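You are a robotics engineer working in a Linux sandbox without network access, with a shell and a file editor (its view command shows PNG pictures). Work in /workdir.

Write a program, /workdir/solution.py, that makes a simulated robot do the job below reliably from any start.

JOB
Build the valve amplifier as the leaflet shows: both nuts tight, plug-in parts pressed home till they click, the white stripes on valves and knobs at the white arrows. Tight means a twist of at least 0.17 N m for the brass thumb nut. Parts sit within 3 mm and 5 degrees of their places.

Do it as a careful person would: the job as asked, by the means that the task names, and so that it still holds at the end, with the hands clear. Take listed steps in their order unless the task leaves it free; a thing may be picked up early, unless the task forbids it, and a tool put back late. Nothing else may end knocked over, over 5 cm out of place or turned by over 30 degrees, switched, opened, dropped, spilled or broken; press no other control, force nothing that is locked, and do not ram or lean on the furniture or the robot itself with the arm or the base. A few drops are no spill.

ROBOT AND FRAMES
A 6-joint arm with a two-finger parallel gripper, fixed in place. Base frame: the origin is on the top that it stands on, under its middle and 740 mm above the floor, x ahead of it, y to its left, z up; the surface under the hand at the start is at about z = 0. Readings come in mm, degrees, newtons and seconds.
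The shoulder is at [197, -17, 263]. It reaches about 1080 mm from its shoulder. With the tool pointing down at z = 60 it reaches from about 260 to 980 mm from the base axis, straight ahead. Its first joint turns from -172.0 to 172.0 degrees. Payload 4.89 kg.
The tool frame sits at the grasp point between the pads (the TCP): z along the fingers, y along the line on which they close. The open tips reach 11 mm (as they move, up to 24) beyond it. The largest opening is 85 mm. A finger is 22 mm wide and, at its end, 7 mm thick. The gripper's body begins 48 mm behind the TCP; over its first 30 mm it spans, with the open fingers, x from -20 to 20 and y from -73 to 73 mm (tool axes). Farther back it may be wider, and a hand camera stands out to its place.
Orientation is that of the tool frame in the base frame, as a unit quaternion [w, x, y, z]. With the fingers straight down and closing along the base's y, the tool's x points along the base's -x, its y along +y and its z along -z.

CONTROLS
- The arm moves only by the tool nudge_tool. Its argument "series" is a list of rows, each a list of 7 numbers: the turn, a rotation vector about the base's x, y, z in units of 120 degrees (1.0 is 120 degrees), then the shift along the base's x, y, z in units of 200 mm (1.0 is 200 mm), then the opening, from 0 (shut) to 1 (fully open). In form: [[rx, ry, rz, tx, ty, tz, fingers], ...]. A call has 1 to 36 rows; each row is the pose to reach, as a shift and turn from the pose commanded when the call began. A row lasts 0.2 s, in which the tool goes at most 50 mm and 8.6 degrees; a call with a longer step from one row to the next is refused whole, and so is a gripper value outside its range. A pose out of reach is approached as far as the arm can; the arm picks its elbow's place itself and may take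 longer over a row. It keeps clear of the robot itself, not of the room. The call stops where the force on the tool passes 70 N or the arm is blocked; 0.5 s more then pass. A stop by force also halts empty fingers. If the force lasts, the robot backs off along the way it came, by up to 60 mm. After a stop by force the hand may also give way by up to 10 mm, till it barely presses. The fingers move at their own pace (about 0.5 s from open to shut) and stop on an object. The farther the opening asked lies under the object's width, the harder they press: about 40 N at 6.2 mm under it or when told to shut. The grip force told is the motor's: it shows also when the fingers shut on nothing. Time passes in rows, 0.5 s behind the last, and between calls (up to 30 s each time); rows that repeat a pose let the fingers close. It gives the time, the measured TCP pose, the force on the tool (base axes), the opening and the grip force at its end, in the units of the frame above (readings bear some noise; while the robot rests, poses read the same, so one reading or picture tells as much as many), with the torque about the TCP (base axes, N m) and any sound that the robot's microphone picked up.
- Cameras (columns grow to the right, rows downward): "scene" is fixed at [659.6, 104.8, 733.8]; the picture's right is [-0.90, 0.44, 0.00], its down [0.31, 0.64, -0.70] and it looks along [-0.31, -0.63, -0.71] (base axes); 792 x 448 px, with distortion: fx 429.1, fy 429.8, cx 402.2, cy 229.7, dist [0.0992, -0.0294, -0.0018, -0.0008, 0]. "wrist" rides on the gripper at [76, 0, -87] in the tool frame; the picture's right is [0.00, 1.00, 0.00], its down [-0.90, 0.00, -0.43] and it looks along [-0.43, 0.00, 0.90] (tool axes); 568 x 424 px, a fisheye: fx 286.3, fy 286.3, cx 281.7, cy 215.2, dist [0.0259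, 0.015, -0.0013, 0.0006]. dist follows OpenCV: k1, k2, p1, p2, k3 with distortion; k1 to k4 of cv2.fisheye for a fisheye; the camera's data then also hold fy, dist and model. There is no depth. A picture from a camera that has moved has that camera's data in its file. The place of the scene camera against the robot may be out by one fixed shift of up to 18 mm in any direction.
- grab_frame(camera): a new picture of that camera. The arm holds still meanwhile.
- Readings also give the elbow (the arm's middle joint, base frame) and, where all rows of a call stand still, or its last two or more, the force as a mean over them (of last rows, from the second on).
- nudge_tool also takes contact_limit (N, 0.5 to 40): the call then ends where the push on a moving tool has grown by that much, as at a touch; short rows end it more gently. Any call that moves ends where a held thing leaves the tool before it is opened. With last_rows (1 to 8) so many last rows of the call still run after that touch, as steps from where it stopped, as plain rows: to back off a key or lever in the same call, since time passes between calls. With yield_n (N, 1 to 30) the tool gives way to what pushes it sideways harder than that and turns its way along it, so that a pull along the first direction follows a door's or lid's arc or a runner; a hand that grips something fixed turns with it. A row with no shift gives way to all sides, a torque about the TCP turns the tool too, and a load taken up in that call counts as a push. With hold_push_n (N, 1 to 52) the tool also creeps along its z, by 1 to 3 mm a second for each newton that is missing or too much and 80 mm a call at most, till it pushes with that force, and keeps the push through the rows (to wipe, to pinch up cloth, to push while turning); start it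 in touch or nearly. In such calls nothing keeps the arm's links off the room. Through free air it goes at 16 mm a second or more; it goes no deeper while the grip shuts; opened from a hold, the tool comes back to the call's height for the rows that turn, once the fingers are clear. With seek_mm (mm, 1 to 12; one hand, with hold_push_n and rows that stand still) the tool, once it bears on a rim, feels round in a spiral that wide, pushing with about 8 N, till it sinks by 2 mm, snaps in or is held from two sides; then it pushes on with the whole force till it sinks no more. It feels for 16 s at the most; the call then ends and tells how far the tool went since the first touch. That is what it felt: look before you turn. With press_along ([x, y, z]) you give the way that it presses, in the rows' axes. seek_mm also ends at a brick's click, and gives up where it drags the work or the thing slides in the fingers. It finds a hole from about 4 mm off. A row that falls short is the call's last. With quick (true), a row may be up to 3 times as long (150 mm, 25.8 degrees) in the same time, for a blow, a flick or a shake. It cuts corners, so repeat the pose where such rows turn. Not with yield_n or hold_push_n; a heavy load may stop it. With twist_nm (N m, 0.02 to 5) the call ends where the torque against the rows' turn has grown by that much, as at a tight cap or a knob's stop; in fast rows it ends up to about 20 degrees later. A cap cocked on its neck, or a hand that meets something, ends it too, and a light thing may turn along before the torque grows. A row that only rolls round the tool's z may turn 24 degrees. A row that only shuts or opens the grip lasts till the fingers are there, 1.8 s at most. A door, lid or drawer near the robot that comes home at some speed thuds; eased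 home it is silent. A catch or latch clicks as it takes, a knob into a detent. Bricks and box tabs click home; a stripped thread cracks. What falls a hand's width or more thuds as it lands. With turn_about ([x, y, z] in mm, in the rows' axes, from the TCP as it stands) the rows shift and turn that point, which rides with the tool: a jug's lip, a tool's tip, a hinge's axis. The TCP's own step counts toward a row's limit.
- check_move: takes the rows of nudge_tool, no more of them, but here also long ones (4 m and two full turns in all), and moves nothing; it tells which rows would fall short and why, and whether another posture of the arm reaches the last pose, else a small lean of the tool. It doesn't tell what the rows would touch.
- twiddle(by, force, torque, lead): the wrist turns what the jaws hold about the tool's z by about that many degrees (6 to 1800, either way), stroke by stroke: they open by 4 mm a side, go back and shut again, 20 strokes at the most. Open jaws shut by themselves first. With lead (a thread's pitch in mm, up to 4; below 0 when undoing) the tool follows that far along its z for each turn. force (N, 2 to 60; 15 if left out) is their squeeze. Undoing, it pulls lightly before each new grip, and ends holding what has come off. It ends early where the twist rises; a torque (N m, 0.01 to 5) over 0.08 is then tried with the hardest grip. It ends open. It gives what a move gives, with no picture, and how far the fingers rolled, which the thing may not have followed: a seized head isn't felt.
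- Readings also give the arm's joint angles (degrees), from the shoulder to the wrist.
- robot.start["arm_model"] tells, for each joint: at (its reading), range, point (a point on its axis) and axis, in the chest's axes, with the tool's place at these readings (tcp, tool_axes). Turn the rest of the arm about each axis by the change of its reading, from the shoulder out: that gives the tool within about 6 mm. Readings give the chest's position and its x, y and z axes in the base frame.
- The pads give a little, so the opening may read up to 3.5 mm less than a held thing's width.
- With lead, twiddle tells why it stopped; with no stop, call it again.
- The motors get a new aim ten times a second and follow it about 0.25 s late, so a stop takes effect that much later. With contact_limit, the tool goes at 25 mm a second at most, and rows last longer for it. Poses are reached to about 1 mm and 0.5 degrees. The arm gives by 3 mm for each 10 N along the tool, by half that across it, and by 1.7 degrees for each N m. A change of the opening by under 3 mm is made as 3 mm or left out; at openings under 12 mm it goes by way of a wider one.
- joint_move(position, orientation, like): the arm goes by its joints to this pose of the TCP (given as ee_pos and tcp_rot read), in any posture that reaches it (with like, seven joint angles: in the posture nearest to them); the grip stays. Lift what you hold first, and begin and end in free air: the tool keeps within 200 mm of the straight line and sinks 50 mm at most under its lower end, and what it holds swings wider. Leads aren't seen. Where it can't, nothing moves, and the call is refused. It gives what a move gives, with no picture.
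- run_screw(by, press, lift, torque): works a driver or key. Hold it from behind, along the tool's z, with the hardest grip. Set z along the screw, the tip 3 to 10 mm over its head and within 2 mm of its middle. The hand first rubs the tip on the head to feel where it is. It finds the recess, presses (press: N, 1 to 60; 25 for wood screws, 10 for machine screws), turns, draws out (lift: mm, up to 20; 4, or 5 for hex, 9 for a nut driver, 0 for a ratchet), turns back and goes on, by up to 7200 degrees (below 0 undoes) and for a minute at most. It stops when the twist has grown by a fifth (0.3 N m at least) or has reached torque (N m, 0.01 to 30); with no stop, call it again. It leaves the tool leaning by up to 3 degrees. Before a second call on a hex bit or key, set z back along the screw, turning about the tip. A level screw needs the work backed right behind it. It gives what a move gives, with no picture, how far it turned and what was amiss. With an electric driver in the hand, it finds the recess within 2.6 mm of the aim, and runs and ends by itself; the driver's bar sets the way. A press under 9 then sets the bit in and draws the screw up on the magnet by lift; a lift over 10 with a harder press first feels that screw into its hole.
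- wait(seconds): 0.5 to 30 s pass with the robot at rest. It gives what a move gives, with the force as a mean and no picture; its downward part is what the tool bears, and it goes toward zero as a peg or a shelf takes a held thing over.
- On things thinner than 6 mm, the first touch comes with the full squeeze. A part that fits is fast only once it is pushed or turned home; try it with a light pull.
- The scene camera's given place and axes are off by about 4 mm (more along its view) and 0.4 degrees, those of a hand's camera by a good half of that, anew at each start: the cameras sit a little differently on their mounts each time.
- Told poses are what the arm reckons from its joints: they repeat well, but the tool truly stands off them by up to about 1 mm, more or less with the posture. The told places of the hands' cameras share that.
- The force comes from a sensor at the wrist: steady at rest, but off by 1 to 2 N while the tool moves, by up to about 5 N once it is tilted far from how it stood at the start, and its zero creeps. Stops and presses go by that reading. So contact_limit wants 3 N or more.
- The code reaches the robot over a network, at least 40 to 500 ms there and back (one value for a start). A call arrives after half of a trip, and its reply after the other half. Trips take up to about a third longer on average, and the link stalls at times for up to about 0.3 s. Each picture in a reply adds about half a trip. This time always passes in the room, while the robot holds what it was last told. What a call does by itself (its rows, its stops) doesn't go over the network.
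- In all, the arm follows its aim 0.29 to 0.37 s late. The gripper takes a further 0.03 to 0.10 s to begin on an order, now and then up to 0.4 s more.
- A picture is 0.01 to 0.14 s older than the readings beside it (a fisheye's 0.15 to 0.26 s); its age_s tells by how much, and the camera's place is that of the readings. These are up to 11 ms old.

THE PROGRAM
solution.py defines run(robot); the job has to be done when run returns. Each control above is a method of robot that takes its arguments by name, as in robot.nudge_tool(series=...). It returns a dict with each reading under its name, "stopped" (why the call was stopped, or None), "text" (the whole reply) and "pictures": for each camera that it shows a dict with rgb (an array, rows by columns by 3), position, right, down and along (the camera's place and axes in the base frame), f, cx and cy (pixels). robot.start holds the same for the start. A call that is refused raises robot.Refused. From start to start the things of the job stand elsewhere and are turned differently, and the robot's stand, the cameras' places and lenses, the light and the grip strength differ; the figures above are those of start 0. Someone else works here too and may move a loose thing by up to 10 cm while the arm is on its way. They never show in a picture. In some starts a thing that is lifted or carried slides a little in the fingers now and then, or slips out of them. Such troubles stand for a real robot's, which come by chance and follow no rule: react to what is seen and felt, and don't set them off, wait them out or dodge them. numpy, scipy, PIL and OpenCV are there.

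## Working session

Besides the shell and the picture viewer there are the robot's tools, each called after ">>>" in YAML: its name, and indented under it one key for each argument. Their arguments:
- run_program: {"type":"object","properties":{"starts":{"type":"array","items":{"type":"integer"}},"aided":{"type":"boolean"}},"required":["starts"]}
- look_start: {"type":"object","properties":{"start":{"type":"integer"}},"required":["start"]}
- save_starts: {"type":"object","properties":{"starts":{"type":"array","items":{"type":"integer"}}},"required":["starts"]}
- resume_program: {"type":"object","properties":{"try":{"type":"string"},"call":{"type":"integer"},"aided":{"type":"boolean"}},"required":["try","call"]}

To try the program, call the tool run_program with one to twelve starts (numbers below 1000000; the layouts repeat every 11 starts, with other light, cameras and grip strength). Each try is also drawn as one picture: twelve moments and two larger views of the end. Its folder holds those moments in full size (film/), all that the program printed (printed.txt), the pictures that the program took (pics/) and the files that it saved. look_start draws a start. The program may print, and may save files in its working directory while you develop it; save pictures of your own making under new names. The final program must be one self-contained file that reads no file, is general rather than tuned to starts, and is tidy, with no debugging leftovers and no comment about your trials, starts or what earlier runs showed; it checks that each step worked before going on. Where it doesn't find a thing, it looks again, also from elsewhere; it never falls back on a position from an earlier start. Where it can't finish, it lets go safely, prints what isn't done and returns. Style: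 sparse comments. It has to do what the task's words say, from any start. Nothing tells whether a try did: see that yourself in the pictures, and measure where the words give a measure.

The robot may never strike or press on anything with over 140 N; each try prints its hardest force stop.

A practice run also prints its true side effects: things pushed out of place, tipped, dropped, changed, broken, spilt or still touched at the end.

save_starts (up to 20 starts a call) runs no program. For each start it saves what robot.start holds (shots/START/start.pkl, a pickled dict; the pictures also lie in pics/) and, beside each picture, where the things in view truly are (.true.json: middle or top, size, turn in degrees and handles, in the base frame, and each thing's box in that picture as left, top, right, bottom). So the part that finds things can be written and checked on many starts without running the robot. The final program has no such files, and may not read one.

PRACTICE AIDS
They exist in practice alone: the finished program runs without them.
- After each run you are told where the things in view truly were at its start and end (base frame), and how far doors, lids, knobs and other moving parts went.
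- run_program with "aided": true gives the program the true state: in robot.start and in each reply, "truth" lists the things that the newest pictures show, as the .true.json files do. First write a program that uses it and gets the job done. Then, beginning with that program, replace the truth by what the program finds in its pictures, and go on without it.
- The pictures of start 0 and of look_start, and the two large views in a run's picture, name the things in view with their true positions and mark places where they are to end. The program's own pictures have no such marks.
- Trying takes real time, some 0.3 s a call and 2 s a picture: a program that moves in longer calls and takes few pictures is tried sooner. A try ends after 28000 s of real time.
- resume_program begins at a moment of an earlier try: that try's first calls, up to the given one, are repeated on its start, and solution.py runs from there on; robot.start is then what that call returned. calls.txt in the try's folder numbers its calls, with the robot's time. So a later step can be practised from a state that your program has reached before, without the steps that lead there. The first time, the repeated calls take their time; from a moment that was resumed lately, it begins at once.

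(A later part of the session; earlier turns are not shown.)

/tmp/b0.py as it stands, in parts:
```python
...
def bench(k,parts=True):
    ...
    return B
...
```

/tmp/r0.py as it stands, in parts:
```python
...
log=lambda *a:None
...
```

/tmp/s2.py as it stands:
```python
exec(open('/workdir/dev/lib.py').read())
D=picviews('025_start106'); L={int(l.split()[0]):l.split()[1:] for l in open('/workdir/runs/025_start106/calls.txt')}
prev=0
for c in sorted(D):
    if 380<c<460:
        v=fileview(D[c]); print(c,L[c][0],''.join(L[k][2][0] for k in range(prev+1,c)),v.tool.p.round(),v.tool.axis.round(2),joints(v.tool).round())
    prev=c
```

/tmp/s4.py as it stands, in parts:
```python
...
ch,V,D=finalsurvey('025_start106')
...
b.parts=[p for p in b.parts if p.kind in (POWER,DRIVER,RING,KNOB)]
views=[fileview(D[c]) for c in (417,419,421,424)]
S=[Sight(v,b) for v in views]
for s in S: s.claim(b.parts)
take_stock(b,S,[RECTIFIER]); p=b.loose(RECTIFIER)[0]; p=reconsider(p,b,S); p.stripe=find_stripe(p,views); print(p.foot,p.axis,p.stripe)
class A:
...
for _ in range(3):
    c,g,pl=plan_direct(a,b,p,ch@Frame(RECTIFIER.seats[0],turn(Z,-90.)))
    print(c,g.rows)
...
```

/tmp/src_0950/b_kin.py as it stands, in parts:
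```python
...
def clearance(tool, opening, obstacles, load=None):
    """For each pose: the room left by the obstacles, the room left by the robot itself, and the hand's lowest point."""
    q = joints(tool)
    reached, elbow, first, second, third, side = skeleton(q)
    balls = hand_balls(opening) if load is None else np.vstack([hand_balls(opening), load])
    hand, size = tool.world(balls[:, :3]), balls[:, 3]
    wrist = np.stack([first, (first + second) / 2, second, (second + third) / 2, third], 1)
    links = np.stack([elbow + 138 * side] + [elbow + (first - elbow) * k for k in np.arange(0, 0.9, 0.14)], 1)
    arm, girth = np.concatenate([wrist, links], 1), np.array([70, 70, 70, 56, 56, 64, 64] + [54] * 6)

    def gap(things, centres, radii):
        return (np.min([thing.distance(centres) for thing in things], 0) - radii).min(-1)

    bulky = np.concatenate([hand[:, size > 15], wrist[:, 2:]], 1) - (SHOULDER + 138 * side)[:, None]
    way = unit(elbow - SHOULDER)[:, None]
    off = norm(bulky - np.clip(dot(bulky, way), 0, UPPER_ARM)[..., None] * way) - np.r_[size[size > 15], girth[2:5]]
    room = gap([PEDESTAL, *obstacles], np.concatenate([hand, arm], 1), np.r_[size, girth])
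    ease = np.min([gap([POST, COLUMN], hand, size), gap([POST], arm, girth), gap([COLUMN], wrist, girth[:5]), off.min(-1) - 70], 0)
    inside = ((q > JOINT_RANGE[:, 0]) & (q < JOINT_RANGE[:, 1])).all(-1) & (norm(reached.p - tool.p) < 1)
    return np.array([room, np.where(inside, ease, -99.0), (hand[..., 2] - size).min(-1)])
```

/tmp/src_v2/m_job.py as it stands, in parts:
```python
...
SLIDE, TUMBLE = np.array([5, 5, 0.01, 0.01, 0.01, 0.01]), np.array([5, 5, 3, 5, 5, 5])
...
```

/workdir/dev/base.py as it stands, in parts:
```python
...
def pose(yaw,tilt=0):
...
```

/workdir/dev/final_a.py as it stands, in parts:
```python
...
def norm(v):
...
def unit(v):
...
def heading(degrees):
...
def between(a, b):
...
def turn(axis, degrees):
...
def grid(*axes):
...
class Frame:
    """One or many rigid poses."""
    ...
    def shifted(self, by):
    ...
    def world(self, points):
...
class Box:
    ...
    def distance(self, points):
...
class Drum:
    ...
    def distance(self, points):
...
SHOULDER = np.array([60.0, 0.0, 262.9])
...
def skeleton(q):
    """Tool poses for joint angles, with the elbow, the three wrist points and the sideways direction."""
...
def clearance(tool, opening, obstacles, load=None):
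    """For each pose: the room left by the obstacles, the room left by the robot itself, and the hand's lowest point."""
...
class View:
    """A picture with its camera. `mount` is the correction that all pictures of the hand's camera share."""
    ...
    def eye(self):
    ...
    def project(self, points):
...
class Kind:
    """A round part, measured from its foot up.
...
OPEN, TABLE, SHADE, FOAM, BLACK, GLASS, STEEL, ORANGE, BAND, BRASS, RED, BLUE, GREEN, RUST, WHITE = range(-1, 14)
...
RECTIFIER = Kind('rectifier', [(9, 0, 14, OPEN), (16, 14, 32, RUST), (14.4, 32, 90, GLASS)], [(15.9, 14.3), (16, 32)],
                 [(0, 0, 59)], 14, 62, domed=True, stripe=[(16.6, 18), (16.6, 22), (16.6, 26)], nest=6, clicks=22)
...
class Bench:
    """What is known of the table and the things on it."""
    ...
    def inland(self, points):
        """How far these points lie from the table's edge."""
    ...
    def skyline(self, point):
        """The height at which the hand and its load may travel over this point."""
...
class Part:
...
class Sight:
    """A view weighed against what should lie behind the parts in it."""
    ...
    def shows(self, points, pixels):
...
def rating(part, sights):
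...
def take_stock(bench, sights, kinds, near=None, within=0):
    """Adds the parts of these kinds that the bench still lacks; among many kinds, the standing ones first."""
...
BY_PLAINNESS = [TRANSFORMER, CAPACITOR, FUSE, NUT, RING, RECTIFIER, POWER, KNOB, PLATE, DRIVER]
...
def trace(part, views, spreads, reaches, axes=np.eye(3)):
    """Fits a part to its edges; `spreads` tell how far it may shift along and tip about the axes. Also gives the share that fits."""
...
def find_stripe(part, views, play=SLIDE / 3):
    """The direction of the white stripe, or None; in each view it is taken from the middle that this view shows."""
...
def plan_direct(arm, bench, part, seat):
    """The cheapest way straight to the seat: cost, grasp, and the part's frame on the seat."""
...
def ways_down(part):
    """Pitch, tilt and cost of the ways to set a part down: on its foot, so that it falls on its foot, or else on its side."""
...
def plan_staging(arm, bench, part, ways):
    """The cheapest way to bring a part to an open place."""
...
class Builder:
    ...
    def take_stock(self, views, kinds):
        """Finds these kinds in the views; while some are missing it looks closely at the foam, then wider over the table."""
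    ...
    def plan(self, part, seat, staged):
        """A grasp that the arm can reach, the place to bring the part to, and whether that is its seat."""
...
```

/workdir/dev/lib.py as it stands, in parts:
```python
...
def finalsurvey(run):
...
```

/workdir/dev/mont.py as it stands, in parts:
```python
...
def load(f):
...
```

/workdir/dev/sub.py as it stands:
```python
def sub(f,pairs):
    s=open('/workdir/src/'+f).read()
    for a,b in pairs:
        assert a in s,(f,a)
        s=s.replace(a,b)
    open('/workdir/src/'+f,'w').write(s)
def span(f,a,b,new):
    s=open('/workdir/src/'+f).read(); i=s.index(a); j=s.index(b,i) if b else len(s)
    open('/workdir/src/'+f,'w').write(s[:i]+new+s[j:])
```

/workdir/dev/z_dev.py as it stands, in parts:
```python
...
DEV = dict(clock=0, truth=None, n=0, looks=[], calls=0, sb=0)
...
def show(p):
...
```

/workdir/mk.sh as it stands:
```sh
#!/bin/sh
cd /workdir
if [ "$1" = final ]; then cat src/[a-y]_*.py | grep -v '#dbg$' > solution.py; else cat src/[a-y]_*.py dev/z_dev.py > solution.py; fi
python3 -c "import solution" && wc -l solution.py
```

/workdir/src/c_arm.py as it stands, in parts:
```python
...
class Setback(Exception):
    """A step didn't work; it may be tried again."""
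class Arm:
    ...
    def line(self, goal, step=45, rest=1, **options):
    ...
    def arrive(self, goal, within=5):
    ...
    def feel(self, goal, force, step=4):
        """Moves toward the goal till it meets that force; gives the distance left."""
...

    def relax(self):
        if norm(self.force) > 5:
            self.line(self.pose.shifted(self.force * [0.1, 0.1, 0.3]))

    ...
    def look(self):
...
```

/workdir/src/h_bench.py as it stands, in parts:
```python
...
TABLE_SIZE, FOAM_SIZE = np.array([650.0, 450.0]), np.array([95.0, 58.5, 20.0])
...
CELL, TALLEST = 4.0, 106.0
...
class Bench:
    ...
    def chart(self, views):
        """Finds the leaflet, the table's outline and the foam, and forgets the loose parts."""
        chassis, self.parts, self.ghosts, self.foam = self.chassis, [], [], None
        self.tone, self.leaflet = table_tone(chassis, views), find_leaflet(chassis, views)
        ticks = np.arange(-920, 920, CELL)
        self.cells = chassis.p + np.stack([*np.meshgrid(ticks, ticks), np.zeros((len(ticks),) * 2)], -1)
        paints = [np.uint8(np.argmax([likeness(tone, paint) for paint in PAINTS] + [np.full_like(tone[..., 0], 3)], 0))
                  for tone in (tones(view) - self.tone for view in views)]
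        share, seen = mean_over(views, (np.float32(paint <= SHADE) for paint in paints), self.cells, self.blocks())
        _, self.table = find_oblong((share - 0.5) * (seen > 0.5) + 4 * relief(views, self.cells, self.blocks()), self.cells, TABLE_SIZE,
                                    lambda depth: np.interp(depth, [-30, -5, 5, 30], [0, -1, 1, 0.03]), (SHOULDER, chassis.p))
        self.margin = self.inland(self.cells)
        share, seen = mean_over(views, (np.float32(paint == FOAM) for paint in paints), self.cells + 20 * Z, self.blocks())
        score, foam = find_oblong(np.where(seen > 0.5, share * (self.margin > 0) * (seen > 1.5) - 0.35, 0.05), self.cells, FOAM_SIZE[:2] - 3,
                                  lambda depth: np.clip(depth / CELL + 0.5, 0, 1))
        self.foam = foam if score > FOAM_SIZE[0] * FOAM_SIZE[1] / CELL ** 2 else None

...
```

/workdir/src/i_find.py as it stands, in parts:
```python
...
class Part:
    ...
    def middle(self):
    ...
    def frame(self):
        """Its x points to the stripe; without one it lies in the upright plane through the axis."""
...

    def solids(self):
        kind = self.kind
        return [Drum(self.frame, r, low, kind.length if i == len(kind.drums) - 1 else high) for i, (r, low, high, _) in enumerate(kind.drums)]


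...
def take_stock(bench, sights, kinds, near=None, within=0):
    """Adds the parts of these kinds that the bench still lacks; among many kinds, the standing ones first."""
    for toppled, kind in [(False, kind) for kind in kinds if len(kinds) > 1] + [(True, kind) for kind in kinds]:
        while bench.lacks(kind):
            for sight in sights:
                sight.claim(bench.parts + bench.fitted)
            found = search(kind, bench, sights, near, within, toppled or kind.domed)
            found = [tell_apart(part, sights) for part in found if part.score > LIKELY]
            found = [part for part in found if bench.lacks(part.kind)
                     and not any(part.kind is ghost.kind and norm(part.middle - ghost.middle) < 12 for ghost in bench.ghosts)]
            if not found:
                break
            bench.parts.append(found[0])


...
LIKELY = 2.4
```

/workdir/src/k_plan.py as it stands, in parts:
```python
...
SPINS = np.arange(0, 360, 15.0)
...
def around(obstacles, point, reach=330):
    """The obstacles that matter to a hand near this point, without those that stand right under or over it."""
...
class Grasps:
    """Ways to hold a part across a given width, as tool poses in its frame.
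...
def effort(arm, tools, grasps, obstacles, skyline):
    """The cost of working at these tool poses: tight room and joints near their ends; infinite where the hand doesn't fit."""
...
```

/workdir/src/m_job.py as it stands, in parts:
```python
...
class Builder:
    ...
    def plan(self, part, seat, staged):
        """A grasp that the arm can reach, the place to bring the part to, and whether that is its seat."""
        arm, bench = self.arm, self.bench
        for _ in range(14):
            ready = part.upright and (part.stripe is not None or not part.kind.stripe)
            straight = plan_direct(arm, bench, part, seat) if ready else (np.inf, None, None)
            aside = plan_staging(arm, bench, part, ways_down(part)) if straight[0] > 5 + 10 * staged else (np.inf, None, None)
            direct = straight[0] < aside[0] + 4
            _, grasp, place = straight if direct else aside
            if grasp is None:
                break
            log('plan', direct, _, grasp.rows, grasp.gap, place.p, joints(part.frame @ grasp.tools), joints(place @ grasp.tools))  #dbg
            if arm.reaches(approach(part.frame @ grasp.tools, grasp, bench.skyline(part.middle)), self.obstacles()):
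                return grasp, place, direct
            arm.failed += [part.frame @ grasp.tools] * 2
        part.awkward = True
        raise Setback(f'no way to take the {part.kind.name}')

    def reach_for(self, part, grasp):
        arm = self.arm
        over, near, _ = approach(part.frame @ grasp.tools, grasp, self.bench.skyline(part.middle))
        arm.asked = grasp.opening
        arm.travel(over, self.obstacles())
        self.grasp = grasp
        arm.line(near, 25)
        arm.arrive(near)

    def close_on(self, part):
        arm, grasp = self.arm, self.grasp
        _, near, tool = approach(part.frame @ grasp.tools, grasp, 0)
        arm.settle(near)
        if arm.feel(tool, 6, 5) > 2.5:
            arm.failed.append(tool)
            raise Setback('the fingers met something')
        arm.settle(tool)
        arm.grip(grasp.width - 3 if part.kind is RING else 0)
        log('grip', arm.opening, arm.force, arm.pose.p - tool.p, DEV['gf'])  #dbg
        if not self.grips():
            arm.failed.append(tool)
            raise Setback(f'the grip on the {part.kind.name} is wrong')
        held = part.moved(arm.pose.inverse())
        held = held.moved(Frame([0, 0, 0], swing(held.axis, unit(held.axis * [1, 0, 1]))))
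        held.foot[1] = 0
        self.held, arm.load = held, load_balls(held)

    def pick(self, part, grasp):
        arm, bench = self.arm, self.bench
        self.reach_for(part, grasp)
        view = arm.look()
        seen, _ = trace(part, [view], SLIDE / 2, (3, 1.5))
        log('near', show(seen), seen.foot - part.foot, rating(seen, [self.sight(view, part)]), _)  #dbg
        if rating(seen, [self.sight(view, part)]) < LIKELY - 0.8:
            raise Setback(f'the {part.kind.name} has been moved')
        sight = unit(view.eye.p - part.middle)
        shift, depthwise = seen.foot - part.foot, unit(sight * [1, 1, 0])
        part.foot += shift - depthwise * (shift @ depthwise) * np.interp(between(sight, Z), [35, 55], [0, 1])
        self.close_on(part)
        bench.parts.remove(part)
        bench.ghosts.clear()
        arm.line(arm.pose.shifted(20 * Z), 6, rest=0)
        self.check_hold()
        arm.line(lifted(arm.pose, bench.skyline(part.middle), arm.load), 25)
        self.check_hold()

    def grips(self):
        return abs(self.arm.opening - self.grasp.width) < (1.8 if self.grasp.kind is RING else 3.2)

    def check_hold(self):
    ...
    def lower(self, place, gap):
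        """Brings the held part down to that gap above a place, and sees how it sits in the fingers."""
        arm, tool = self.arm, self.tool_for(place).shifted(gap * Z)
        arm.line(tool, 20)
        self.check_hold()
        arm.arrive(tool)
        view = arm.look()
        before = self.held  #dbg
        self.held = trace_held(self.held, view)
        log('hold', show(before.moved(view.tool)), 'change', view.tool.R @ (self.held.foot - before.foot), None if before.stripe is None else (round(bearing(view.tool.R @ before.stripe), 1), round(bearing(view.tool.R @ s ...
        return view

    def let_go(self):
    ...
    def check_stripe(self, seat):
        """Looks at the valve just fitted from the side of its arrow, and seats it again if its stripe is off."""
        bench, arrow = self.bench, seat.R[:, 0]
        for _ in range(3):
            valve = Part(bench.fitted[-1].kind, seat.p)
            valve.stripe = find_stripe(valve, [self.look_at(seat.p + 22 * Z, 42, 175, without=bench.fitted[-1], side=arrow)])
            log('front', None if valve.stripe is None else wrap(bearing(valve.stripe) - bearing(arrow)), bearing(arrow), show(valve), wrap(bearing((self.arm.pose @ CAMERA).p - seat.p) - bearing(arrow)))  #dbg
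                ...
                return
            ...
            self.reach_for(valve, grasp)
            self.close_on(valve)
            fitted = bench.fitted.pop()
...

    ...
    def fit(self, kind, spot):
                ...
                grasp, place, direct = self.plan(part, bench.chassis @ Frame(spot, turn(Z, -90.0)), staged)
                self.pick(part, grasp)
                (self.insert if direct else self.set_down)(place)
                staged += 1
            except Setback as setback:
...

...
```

```bash
cd /workdir; python3 - <<'E'
s=open('/tmp/s4.py').read()
s=s.replace("(417,419,421,424)","(426,428,430)").replace("p.stripe=find_stripe(p,views); ","").replace("plan_direct(a,b,p,ch@Frame(RECTIFIER.seats[0],turn(Z,-90.)))","plan_staging(a,b,p,ways_down(p))")
open('/tmp/s4.py','w').write(s)
E
python3 /tmp/s4.py; sed -i 's/380<c<460/450<c<520/' /tmp/s2.py; python3 /tmp/s2.py
```

```text
[609.83 471.12  15.79] [-0.2   0.98  0.01] None
6.1395381891425345 [  0.   -52.    -6.    42.     0.     3.47]
[591. 566. 153.] [ 46.  64.  36.  76. 120. -49.] [163, 129, 98, 76, 75, 92, 112, 132, 152, 173, 193]
[591. 566.  81.] [ 46.  68.  39.  83. 120. -49.] [163, 127, 94, 69, 64, 80, 97, 115, 133, 152, 170]
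[599. 526.  29.] [ 44.  66.  50.  94. 121. -51.] [158, 123, 90, 67, 67, 85, 104, 124, 143, 163, 183]
6.1395381891425345 [  0.   -52.    -6.    42.     0.     3.47]
[591. 566. 153.] [ 46.  64.  36.  76. 120. -49.] [163, 129, 98, 76, 75, 92, 112, 132, 152, 173, 193]
[591. 566.  81.] [ 46.  68.  39.  83. 120. -49.] [163, 127, 94, 69, 64, 80, 97, 115, 133, 152, 170]
[599. 526.  29.] [ 44.  66.  50.  94. 121. -51.] [158, 123, 90, 67, 67, 85, 104, 124, 143, 163, 183]
6.1395381891425345 [  0.   -52.    -6.    42.     0.     3.47]
[591. 566. 153.] [ 46.  64.  36.  76. 120. -49.] [163, 129, 98, 76, 75, 92, 112, 132, 152, 173, 193]
[591. 566.  81.] [ 46.  68.  39.  83. 120. -49.] [163, 127, 94, 69, 64, 80, 97, 115, 133, 152, 170]
[599. 526.  29.] [ 44.  66.  50.  94. 121. -51.] [158, 123, 90, 67, 67, 85, 104, 124, 143, 163, 183]
451 1185.5 cnnnnnnn [597. 513. 141.] [ 0.01  0.07 -1.  ] [ 32.  42.  80. 124.  87. -42.]
453 1191.4 n [597. 532. 142.] [ 0.02 -0.07 -1.  ] [ 36.  45.  71. 115.  94. 111.]
455 1195.5 n [607. 529. 142.] [-0.05 -0.04 -1.  ] [ 34.  47.  68. 111.  91. 169.]
460 1210.9 cnnn [589. 577.  78.] [ 0.15 -0.71 -0.69] [ 48.  77.  21.  67. 126. -43.]
471 1234.1 nnnnnnnnnn [537. 477.  75.] [ 0.58  0.32 -0.75] [ 35.  45. 116. 202.  94.   4.]
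477 1246.2 nnnnn [494. 452. 164.] [ 0.41  0.24 -0.88] [ 35.  25. 119. 172.  92.   4.]
479 1252.2 n [602. 466. 164.] [-0.45  0.12 -0.89] [  24.   47.   63.   88.   73. -144.]
482 1262.9 nn [529. 539. 164.] [ 0.12 -0.45 -0.88] [ 46.  47.  65.  97. 114. 125.]
484 1266.3 n [560. 538. 165.] [-0.12 -0.45 -0.88] [ 42.  56.  47.  79. 105. 150.]
488 1272.4 cnn [549. 492. 139.] [-0.07 -0.16 -0.99] [ 36.  41.  78. 111.  95. 149.]
497 1289.0 nnnnnnnn [624. 143. 222.] [-0.11 -0.13 -0.98] [  4.  22.  96. 111.  97. 135.]
499 1291.3 n [625. 143. 173.] [-0.11 -0.13 -0.98] [  4.  25.  99. 118.  97. 135.]
504 1298.9 nnnn [625. 143. 148.] [-0.11 -0.14 -0.98] [  4.  27. 101. 122.  97. 132.]
507 1303.7 nn [624. 143. 146.] [-0.11 -0.14 -0.98] [  4.  27. 101. 122.  98. 132.]
512 1311.5 nnnn [627. 144. 160.] [-0.24 -0.14 -0.96] [  4.  30.  94. 109.  97. 155.]
514 1315.4 n [646. 384. 142.] [-0.19 -0.19 -0.96] [ 24.  45.  70. 100.  96. 160.]
517 1323.4 nn [585. 345. 164.] [ 0.41  0.24 -0.88] [ 19.  25. 119. 172.  85. -10.]
519 1328.3 n [667. 324. 163.] [-0.23  0.41 -0.88] [   8.   37.   85.  111.   64. -115.]
```

```bash
cd /workdir; cat > solution.py <<'E'
def run(robot):
    print(robot.start['text'])
    print(robot.wait(seconds=0.5)['text'])
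    robot.grab_frame(camera='scene')
E
```

```text
(no output)
```

>>> resume_program:
  try: "025_start106"
  call: 433

```text
start 106: the program ran to its end; ended at 1148 s after 2 calls; force stops 0; side effects: amp leaflet is still touched; picture: runs/026_start106/film.png
truly, at the start (base frame, mm): amplifier chassis middle [627.0, 142.0, 52.0], turned 124.0 degrees; ring transformer middle [331.0, 151.0, 14.0], turned -92.0 degrees; clamp plate middle [341.0, -25.0, 6.0], turned -138.0 degrees; ring transformer middle [470.0, -106.0, 14.0], turned -99.0 degrees; clamp plate middle [381.0, -197.0, 6.0], turned -131.0 degrees; red damper ring middle [492.0, 331.0, 6.0], turned -169.0 degrees; red damper ring middle [979.0, 216.0, 6.0], turned 19.0 degrees; brass thumb nut middle [472.0, -10.0, 7.0], turned -21.0 degrees; brass thumb nut middle [380.0, 40.0, 7.0], turned -83.0 degrees; power valve middle [637.0, 374.0, 52.0], turned 45.0 degrees; driver valve middle [685.0, 326.0, 42.0], turned 45.0 degrees; blue capacitor middle [384.0, -89.0, 23.0], turned 48.0 degrees; black knob middle [871.0, 280.0, 9.0], turned 45.0 degrees; power valve middle [687.0, 423.0, 52.0], turned 45.0 degrees; driver valve middle [736.0, 319.0, 29.0], turned 35.0 degrees; blue capacitor middle [478.0, 52.0, 23.0], turned -143.0 degrees
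truly, at the end (base frame, mm): amplifier chassis middle [625.0, 142.0, 52.0], turned 124.0 degrees; ring transformer middle [523.0, 199.0, 72.0], turned -118.0 degrees; clamp plate middle [523.0, 200.0, 92.0], turned -88.0 degrees; ring transformer middle [641.0, 25.0, 72.0], turned -64.0 degrees; clamp plate middle [642.0, 26.0, 92.0], turned -100.0 degrees; red damper ring middle [492.0, 331.0, 6.0], turned -169.0 degrees; red damper ring middle [979.0, 216.0, 6.0], turned 19.0 degrees; brass thumb nut middle [523.0, 200.0, 104.0], turned -166.0 degrees; brass thumb nut middle [641.0, 26.0, 104.0], turned 86.0 degrees; power valve middle [637.0, 374.0, 52.0], turned 45.0 degrees; driver valve middle [685.0, 326.0, 42.0], turned 45.0 degrees; blue capacitor middle [600.0, 72.0, 81.0], turned 82.0 degrees; black knob middle [871.0, 280.0, 9.0], turned 45.0 degrees; power valve middle [687.0, 423.0, 52.0], turned 45.0 degrees; driver valve middle [736.0, 319.0, 29.0], turned 35.0 degrees; blue capacitor middle [552.0, 144.0, 81.0], turned -154.0 degrees
clock: 1145.7
ee_pos: [587.6, 580.6, 104.0]
tcp_rot: [0.253, 0.712, -0.573, 0.316]
contact_force: [-0.1, -0.4, 2.7]
ft_torque: [0.24, 0.02, 0.03]
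opening: 42.2
gripper_force: 0.1
joint angles: [48.5, 78.0, 0.0, 16.6, 61.5, 126.8, -42.6]
elbow: [330.0, 315.8, 352.1]
joints allow a turn about the tool's z of: [210.0, -130.0]
the upper arm leant on something, up to 79 N
chest position: [-0.2, -0.1, 263.0]
chest axes: [[1.0, 0.0, 0.0003], [0.0, 1.0, 0.0005], [-0.0003, -0.0005, 1.0]]
hardest press of base, trunk or arm so far: 77 N
stops so far: 1
stopped in row 5: the arm was blocked (upper arm on something outside); the commanded pose is now the measured one
clock: 1147.0
ee_pos: [587.5, 581.6, 106.6]
tcp_rot: [0.252, 0.712, -0.574, 0.316]
contact_force: [0.1, -0.3, 1.9]
mean force: [-0.03, -0.21, 1.92]
ft_torque: [0.17, 0.02, -0.01]
opening: 42.2
gripper_force: 0.1
joint angles: [48.6, 77.8, 0.0, 16.6, 61.5, 126.8, -42.5]
elbow: [330.1, 316.0, 353.2]
the upper arm leant on something, up to 65 N
chest position: [-0.1, -0.1, 263.0]
chest axes: [[1.0, 0.0, 0.0002], [0.0, 1.0, 0.0004], [-0.0002, -0.0004, 1.0]]
hardest press of base, trunk or arm so far: 77 N
stops so far: 1
```

```bash
cd /workdir; ./mk.sh final; ls runs/026_start106/* ; cat > /tmp/s5.py <<'E'
exec(open('/workdir/dev/lib.py').read())
b,=pickle.load(open('/tmp/b106.pkl','rb'))
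for q in ([48.5,78,16.6,61.5,126.8,-42.6],[48,77,21,67,126,-43],[41,67,37,79,103,-25]):
    t,el,f,s,th,side=skeleton(np.array(q,float))
    print(t.p.round(),el.round(),[round(float(b.leaflet.distance(SHOULDER+138*side+(el-SHOULDER)*k))) for k in np.arange(0,1.01,.1)])
E
python3 /tmp/s5.py
```

```text
1941 solution.py
runs/026_start106/calls.txt
runs/026_start106/film.png
runs/026_start106/printed.txt
runs/026_start106/solution.py

runs/026_start106/film:
00_0s.png
01_37s.png
02_87s.png
03_128s.png
04_161s.png
05_230s.png
06_291s.png
07_459s.png
08_609s.png
09_929s.png
10_1088s.png
11_1148s.png

runs/026_start106/pics:
486_scene.json
486_scene.png
[588. 580. 103.] [335. 311. 351.] [169, 130, 91, 55, 36, 43, 52, 62, 73, 84, 96]
[593. 579.  85.] [337. 308. 359.] [168, 129, 90, 56, 38, 46, 57, 68, 80, 92, 104]
[583. 560.  78.] [355. 257. 429.] [152, 117, 84, 63, 66, 86, 106, 126, 146, 167, 187]
```

```bash
cd /workdir; python3 - <<'E'
exec(open('/workdir/dev/sub.py').read())
sub('b_kin.py',[("""    links = np.stack([elbow + 138 * side] + [elbow + (first - elbow) * k for k in np.arange(0, 0.9, 0.14)], 1)
    arm, girth = np.concatenate([wrist, links], 1), np.array([70, 70, 70, 56, 56, 64, 64] + [54] * 6)
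""","""    upper = np.stack([elbow + 138 * side + (SHOULDER - elbow) * k for k in np.arange(0, 0.75, 0.1)], 1)
    fore = np.stack([elbow + (first - elbow) * k for k in np.arange(0, 0.9, 0.14)], 1)
    arm, girth = np.concatenate([wrist, upper, fore], 1), np.array([70, 70, 70, 56, 56] + [64] + [56] * 7 + [64] + [54] * 6)
""")])
sub('h_bench.py',[("(seen > 1.5) - 0.35, 0.05)","(seen > 1.5) - 0.25, 0.05)"),
("""        self.foam = foam if score > FOAM_SIZE[0] * FOAM_SIZE[1] / CELL ** 2 else None""",
"""        log('foam score', score * CELL ** 2 / FOAM_SIZE[0] / FOAM_SIZE[1])  #dbg
        self.foam = foam if score > 0.7 * FOAM_SIZE[0] * FOAM_SIZE[1] / CELL ** 2 else None""")])
E
cat /tmp/r0.py; ls /tmp/sv_*.pkl | wc -l; nproc; free -g | head -2
```

```text
exec(open('/workdir/dev/lib.py').read())
log=lambda *a:None
for run in sys.argv[1:]:
    ch,V=runsurvey(run); m=View.mount
    g=spot_chassis(V[:4]); c=find_chassis(V,ch,True); View.mount=m
    T=[t for v in V for t in v.truth]
    b=Bench(ch,V); take_stock(b,[Sight(v,b) for v in V],BY_PLAINNESS)
    err=[min(norm(p.middle-t['centre']) for t in T if KN.get(t['name'][:6]) is p.kind or 0*print) if any(KN.get(t['name'][:6]) is p.kind for t in T) else -1 for p in []]
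    err=[round(min([norm(p.middle-t['centre']) for t in T if KN.get(t['name'][:6]) is p.kind] or [-1]),1) for p in b.parts]
    print(run,(c.p-ch.p).round(1),b.table.local(SHOULDER).round(),b.foam.p.round(),bool(b.leaflet),len(b.parts),'min score',round(min(p.score for p in b.parts),1),err,flush=True)
23
2
               total        used        free      shared  buff/cache   available
Mem:               3           0           3           0           0           3
```

```bash
cd /workdir; cat > /tmp/f1.py <<'E'
exec(open('/workdir/dev/lib.py').read())
sc=[]
log=lambda *a: sc.append(a[1]) if a[0]=='foam score' else None
for run in sys.argv[1:]:
    ch,V,D=finalsurvey(run)
    b=Bench(ch,V); S=[Sight(v,b) for v in V]; take_stock(b,S,BY_PLAINNESS)
    pickle.dump((b,View.mount),open(f'/tmp/fb_{run}.pkl','wb'))
    print(run,round(sc[-1],2),b.foam and b.foam.p.round(),bool(b.leaflet),len(b.parts),' '.join(f"{p.kind.name[:4]}{p.score:.1f}{'' if p.upright else '*'}" for p in b.parts),flush=True)
E
(timeout 570 python3 /tmp/f1.py 025_start10{0,1,2,3,4,5} > /tmp/f1a.txt 2>&1 &) ; timeout 570 python3 /tmp/f1.py 025_start10{6,7,8,9} 025_start110; sleep 20; cat /tmp/f1a.txt
```

```text
025_start106 1.63 [709. 399.   0.] True 18 ring5.7 ring5.3 capa5.0 capa4.7 fuse5.1 thum6.6 thum6.2 damp6.6 damp5.8 rect4.6* powe3.9 powe3.5 knob6.7 knob6.5 clam6.5 clam6.0 driv4.6 driv4.5
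025_start107 1.87 [ 219. -205.    0.] True 18 ring6.1 ring5.1 capa5.8 capa5.5 fuse5.3 thum6.3 thum6.0 damp6.4 damp6.3 rect5.3* powe5.7* powe3.9 knob7.3 knob6.8 clam7.3 clam7.0 driv5.1 driv4.8
025_start108 2.01 [ 299. -272.    0.] True 18 ring5.4 ring5.3 capa5.6 capa5.2 fuse5.3 thum5.8 thum5.6 damp6.3 damp6.3 rect4.2* powe5.4 powe3.9 knob6.8 knob6.8 clam6.0 clam6.0 driv5.3* driv4.2
025_start109 1.88 [ 272. -266.    0.] True 18 ring5.8 ring5.7 capa5.5 capa5.5 fuse5.5 thum6.0 thum5.7 damp6.7 damp6.5 rect4.1 powe5.8 powe4.7* knob7.2 knob7.1 clam6.2 clam5.7 driv5.3 driv4.9
025_start110 1.85 [ 221. -267.    0.] True 18 ring5.8 ring5.5 capa6.1 capa6.0 fuse5.9 thum6.5 thum6.4 damp6.3 damp6.0 rect4.2 powe5.6 powe5.4 knob7.3 knob7.1 clam6.7 clam6.7 driv4.8 driv4.4
025_start100 1.71 [ 275. -259.    0.] True 18 ring5.4 ring4.6 capa5.7 capa5.5 fuse5.6 thum6.3 thum6.1 damp6.3 damp6.1 rect3.9 powe4.9 powe3.7 knob6.8 knob6.6 clam6.0 clam5.9 driv4.7 driv4.2
025_start101 1.9 [264. 304.   0.] True 18 ring5.4 ring5.0 capa5.5 capa5.3 thum6.0 thum5.9 damp6.4 damp5.9 rect4.9* powe5.1 powe3.8 knob6.7 knob6.6 clam5.7 clam4.3 driv5.5* driv4.5 fuse3.0*
025_start102 1.69 [ 177. -216.    0.] True 18 ring5.1 ring5.0 capa5.6 capa5.2 fuse5.2 thum6.1 thum5.5 damp6.7 damp6.5 rect5.2* powe4.1* powe3.4* knob7.1 knob6.9 clam6.2 clam6.1 driv4.3 driv4.1
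025_start103 1.74 [ 176. -267.    0.] True 18 ring5.5 ring5.4 capa5.3 capa5.2 fuse5.0 thum5.7 thum5.6 damp6.6 damp5.8 rect4.2* powe4.7 powe3.1 knob6.3 knob6.1 clam5.0 clam4.8 driv4.6 driv4.2
025_start104 1.64 [ 274. -266.    0.] True 18 ring5.6 ring5.4 capa5.7 capa5.6 fuse5.7 thum6.6 thum6.4 damp6.5 damp6.5 rect4.8* powe4.3 powe4.3 knob7.4 knob6.7 clam6.7 clam6.0 driv5.4 driv4.5
```

```bash
sleep 15; tail -2 /tmp/f1a.txt
```

```text
025_start104 1.64 [ 274. -266.    0.] True 18 ring5.6 ring5.4 capa5.7 capa5.6 fuse5.7 thum6.6 thum6.4 damp6.5 damp6.5 rect4.8* powe4.3 powe4.3 knob7.4 knob6.7 clam6.7 clam6.0 driv5.4 driv4.5
025_start105 1.33 [ 188. -276.    0.] True 18 ring5.7 ring5.3 capa5.7 capa4.6 fuse5.4 thum6.2 thum5.6 damp5.6 damp5.2 rect4.0* powe3.8 powe3.3 knob6.5 knob6.3 clam4.8 clam4.6 driv4.5 driv4.5*
```

```bash
cd /workdir; python3 - <<'E'
exec(open('/workdir/dev/sub.py').read())
sub('i_find.py',[("for part in found if part.score > LIKELY]","for part in found if part.score > LIKELY + 0.8 * (not toppled)]"),
("""    def solids(self):
""","""    def hull(self):
        ring = heading(np.arange(0, 360, 30.0))
        return self.frame.world(np.concatenate([radius * ring + height * Z for radius, height in self.kind.corners if radius >= 0]))

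    def solids(self):
""")])
s=open('/workdir/src/k_plan.py').read().rstrip('\n')+'''


def plan_drawing(arm, bench, part):
    """For a part that lies too tight for a proper grasp: the cost, any hold round it, the tool pose, and a level shift that frees it."""
    points, obstacles, best = part.hull(), around(bench.obstacles(part), part.middle), (np.inf, None, None, None)
    ground, tall = Frame([*part.middle[:2], points[:, 2].min()]), np.ptp(points[:, 2])
    lump = Kind(part.kind.name, [(norm((points - ground.p)[:, :2]).max(), 0, tall, OPEN)], (), (), 0, 0)
    shifts = 70 * heading(SPINS)
    steps = shifts[:, None] * np.linspace(0, 1, 8)[:, None]
    room = np.min([thing.distance(points + 3 * Z + steps[:, :, None]).min(-1) for thing in obstacles], 0)
    gain = np.where((room.min(1) > room[:, 0] - 1) & (bench.inland(ground.p + shifts) > 60), room[:, -1], -np.inf)
    pitch, off = grid([0, 12, -12, 22, -22, 32, -32, 45, -45], [-8, -4, 0, 4, 8])
    lean = np.radians(pitch)
    height = 2 + 11 * np.abs(np.sin(lean))
    aside = (off + (tall / 2 - height) * np.sin(lean)) / np.cos(lean)
    bite = (tall / 2 - height) * np.cos(lean) + aside * np.sin(lean)
    for spin, gap in zip(*grid(np.arange(0, 360, 7.5), [11, 5])):
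        width = 2 * np.abs((points - ground.p) @ heading(spin + 90)).max()
        rows = np.column_stack(np.broadcast_arrays(spin, pitch, aside, height, 0, np.abs(pitch) / 15 + off ** 2 / 20 + (11 - gap) / 3))
        grasps = Grasps(lump, width, gap, rows[bite > 1])
        if grasps.opening < 85:
            tools = ground @ grasps.tools
            cost = grasps.cost + effort(arm, tools, grasps, obstacles, bench.skyline(part.middle))
            i = cost.argmin()
            if cost[i] < best[0]:
                free = clearance(tools[i].shifted(steps.reshape(-1, 3) + 3 * Z), grasps.opening, obstacles)[:2].reshape(2, len(shifts), -1)
                score = np.where((free[0].min(1) > 0) & (free[1].min(1) > -22), gain, -np.inf)
                best = min(best, (cost[i] + (70 - score.max()) / 10, grasps[i], tools[i], shifts[score.argmax()]), key=lambda plan: plan[0])
    return best
'''
open('/workdir/src/k_plan.py','w').write(s+'\n')
E
cat /tmp/b3.py | head -30; grep -n "" runs/025_start103/calls.txt | sed -n 196,232p | cut -d: -f2 | tr '\n' ';'; echo;  sed -n 196,232p runs/025_start107/calls.txt | tr '\n' ';'
```

```text
exec(open('/tmp/b0.py').read())
# follow a fallen part through staging plans till it is upright
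arm=fake_arm()
for k in map(int,sys.argv[1:]):
    B0=bench(k)
    for p0 in B0.parts:
        if p0.upright: continue
        B=bench(k); advance(B,p0.kind); p=min(B.parts,key=lambda q:norm(q.middle-p0.middle)); out=[]
        for i in range(4):
            t=time.time(); c,g,pl=plan_staging(arm,B,p,ways_down(p))
            if g is None: out.append('NONE'); break
            out.append(f'c{c:.0f} pitch{g.pitch:.0f} tilt{g.tilt:.0f} ({time.time()-t:.0f}s)')
            if g.tilt<90: break
            B.parts.remove(p); p=Part(p.kind,pl.p,pl.axis); B.parts.append(p)
        print(k,p0.kind.name,p0.axis.round(2),*out,flush=True)
196 330.5 s nudge_tool;197 331.6 s nudge_tool;198 332.7 s nudge_tool;199 334.1 s nudge_tool;200 396.7 s twiddle;201 457.4 s twiddle;202 477.1 s twiddle;203 478.4 s nudge_tool;204 479.6 s nudge_tool;205 480.7 s nudge_tool;206 483.9 s nudge_tool;207 483.9 s grab_frame;208 488.7 s nudge_tool;209 490.8 s nudge_tool;210 490.9 s grab_frame;211 494.6 s nudge_tool;212 494.6 s grab_frame;213 497.1 s nudge_tool;214 497.1 s grab_frame;215 500.3 s nudge_tool;216 500.3 s grab_frame;217 505.7 s nudge_tool;218 507.8 s nudge_tool;219 507.8 s grab_frame;220 510.6 s nudge_tool;221 510.7 s grab_frame;222 515.4 s nudge_tool;223 517.5 s nudge_tool;224 517.6 s grab_frame;225 521.2 s nudge_tool;226 521.3 s grab_frame;227 523.8 s nudge_tool;228 523.9 s grab_frame;229 527.0 s nudge_tool;230 527.1 s grab_frame;231 532.3 s nudge_tool;232 534.4 s nudge_tool;
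196 344.4 s nudge_tool;197 345.6 s nudge_tool;198 347.1 s nudge_tool;199 410.2 s twiddle;200 471.0 s twiddle;201 491.4 s twiddle;202 492.8 s nudge_tool;203 494.0 s nudge_tool;204 495.2 s nudge_tool;205 497.2 s nudge_tool;206 497.4 s grab_frame;207 502.6 s nudge_tool;208 502.7 s grab_frame;209 505.9 s nudge_tool;210 506.1 s grab_frame;211 511.5 s nudge_tool;212 516.5 s nudge_tool;213 516.6 s grab_frame;214 519.6 s nudge_tool;215 519.8 s grab_frame;216 523.4 s nudge_tool;217 523.5 s grab_frame;218 528.8 s nudge_tool;219 528.9 s grab_frame;220 531.3 s nudge_tool;221 531.4 s grab_frame;222 536.7 s nudge_tool;223 536.8 s grab_frame;224 541.1 s nudge_tool;225 541.2 s grab_frame;226 543.0 s check_move;227 548.2 s nudge_tool;228 550.2 s nudge_tool;229 550.3 s grab_frame;230 551.9 s nudge_tool;231 553.3 s nudge_tool;232 555.0 s nudge_tool;
```

```bash
cd /workdir; python3 - <<'E'
exec(open('/workdir/dev/sub.py').read())
sub('k_plan.py',[("the cost, any hold round it, the tool pose, and a level shift that frees it.","the cost, any hold round it, its upright stand-in, and a shift that frees it."),
("""    ground, tall = Frame([*part.middle[:2], points[:, 2].min()]), np.ptp(points[:, 2])
    lump = Kind(part.kind.name, [(norm((points - ground.p)[:, :2]).max(), 0, tall, OPEN)], (), (), 0, 0)
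""","""    foot, tall = np.r_[part.middle[:2], points[:, 2].min()], np.ptp(points[:, 2])
    lump = Part(Kind(part.kind.name, [(norm((points - foot)[:, :2]).max(), 0, tall, OPEN)], (), (), 0, 0), foot)
"""),("ground.p + shifts","foot + shifts"),("(points - ground.p) @","(points - foot) @"),("Grasps(lump, width","Grasps(lump.kind, width"),
("tools = ground @ grasps.tools","tools = lump.frame @ grasps.tools"),("grasps[i], tools[i], shifts","grasps[i], lump, shifts")])
sub('c_arm.py',[("""    def relax(self):""","""    def descend(self, goal):
        self.feel(goal, 12, 12)
        self.arrive(goal)

    def relax(self):""")])
sub('m_job.py',[("""        arm.line(near, 25)
        arm.arrive(near)

    def close_on(self, part):
""","""        arm.descend(near)

    def close_round(self, part):
"""),
("""        log('grip', arm.opening, arm.force, arm.pose.p - tool.p, DEV['gf'])  #dbg
        if not self.grips():
            arm.failed.append(tool)
""","""        log('grip', arm.opening, arm.force, arm.pose.p - tool.p, DEV['gf'])  #dbg

    def take_hold(self, part):
        arm = self.arm
        self.close_round(part)
        if not self.grips():
            arm.failed.append(arm.pose)
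"""),
("self.close_on(part)","self.take_hold(part)"),("self.close_on(valve)","self.take_hold(valve)"),
("""        arm.line(tool, 20)
        self.check_hold()
        arm.arrive(tool)
""","""        arm.descend(tool)
        self.check_hold()
"""),
("""        part.awkward = True
        raise Setback(f'no way to take the {part.kind.name}')
""","""        return None, None, False
"""),
("A grasp that the arm can reach, the place","A grasp that the arm can reach, if there is one, the place"),
("""                self.pick(part, grasp)
                (self.insert if direct else self.set_down)(place)
""","""                if grasp is None:
                    self.draw_out(part)
                    continue
                self.pick(part, grasp)
                (self.insert if direct else self.set_down)(place)
"""),
("""    def grips(self):""","""    def draw_out(self, part):
        \"\"\"Slides a part away from what it lies against.\"\"\"
        arm, part.awkward = self.arm, True
        _, grasp, lump, shift = plan_drawing(arm, self.bench, part)
        if grasp is None:
            raise Setback(f'no way to take the {part.kind.name}')
        log('draw', _, grasp.rows, grasp.width, grasp.gap, shift)  #dbg
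        self.reach_for(lump, grasp)
        self.close_round(lump)
        start = arm.pose
        if arm.opening < 2:
            arm.failed.append(start)
            raise Setback(f'the fingers missed the {part.kind.name}')
        arm.line(start.shifted(3 * Z), rest=0)
        arm.feel(start.shifted(3 * Z + shift), 10, 6)
        arm.feel(arm.pose.shifted(-(start.p[2] + 10) * Z), 3.5, 2)
        log('drawn', arm.pose.p - start.p, arm.opening)  #dbg
        part.foot += arm.pose.p - start.p
        self.let_go()

    def grips(self):""")])
span('m_job.py',"    def pick(self, part, grasp):","        self.take_hold(part)",'''    def confirm(self, part):
        """Sees from between the fingers that the part is still there, and corrects its place."""
        view, hull = self.arm.look(), part.hull()
        sight = self.sight(view, part)
        log('shown', sight.shows(hull, view.project(hull)).mean())  #dbg
        if sight.shows(hull, view.project(hull)).mean() < 0.25:
            return
        seen, _ = trace(part, [view], SLIDE / 2, (3, 1.5))
        log('near', show(seen), seen.foot - part.foot, rating(seen, [sight]), _)  #dbg
        if rating(seen, [sight]) < LIKELY - 0.8:
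            raise Setback(f'the {part.kind.name} has been moved')
        to_eye = unit(view.eye.p - part.middle)
        shift, depthwise = seen.foot - part.foot, unit(to_eye * [1, 1, 0])
        part.foot += shift - depthwise * (shift @ depthwise) * np.interp(between(to_eye, Z), [35, 55], [0, 1])

    def pick(self, part, grasp):
        arm, bench = self.arm, self.bench
        self.reach_for(part, grasp)
        self.confirm(part)
''')
E
cat /tmp/b0.py; ./mk.sh
```

```text
exec(open('/workdir/dev/lib.py').read())
def log(*a): pass
import types
N={q.name:q for q in STEPS}
def bench(k,parts=True):
    f=f'/tmp/B{k}.pkl'; F=chassis_of(k)
    if not os.path.exists(f):
        st,V,T=survey(k); B=Bench(F,V); take_stock(B,[Sight(v,B) for v in V],BY_PLAINNESS)
        d=dict(B.__dict__); d['parts']=[(p.kind.name,p.foot,p.axis) for p in B.parts]
        pickle.dump(d,open(f,'wb'))
    B=Bench.__new__(Bench); B.__dict__=pickle.load(open(f,'rb')); B.parts=[Part(N[n],f,a) for n,f,a in B.parts]
    return B
def fake_arm():
    a=Arm.__new__(Arm); a.failed=[]; a.asked=85; a.load=None; a.opening=85; return a
def advance(B,kind):
    for q in STEPS[:STEPS.index(kind)]:
        B.parts=[p for p in B.parts if p.kind is not q]; B.fitted+=[Part(q,B.chassis.world(s)) for s in q.seats]
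def lying(kind,spot,yaw):
    ax=heading(float(yaw)); return Part(kind,spot+kind.radius*Z-ax*kind.length/2,ax)
2077 solution.py
```

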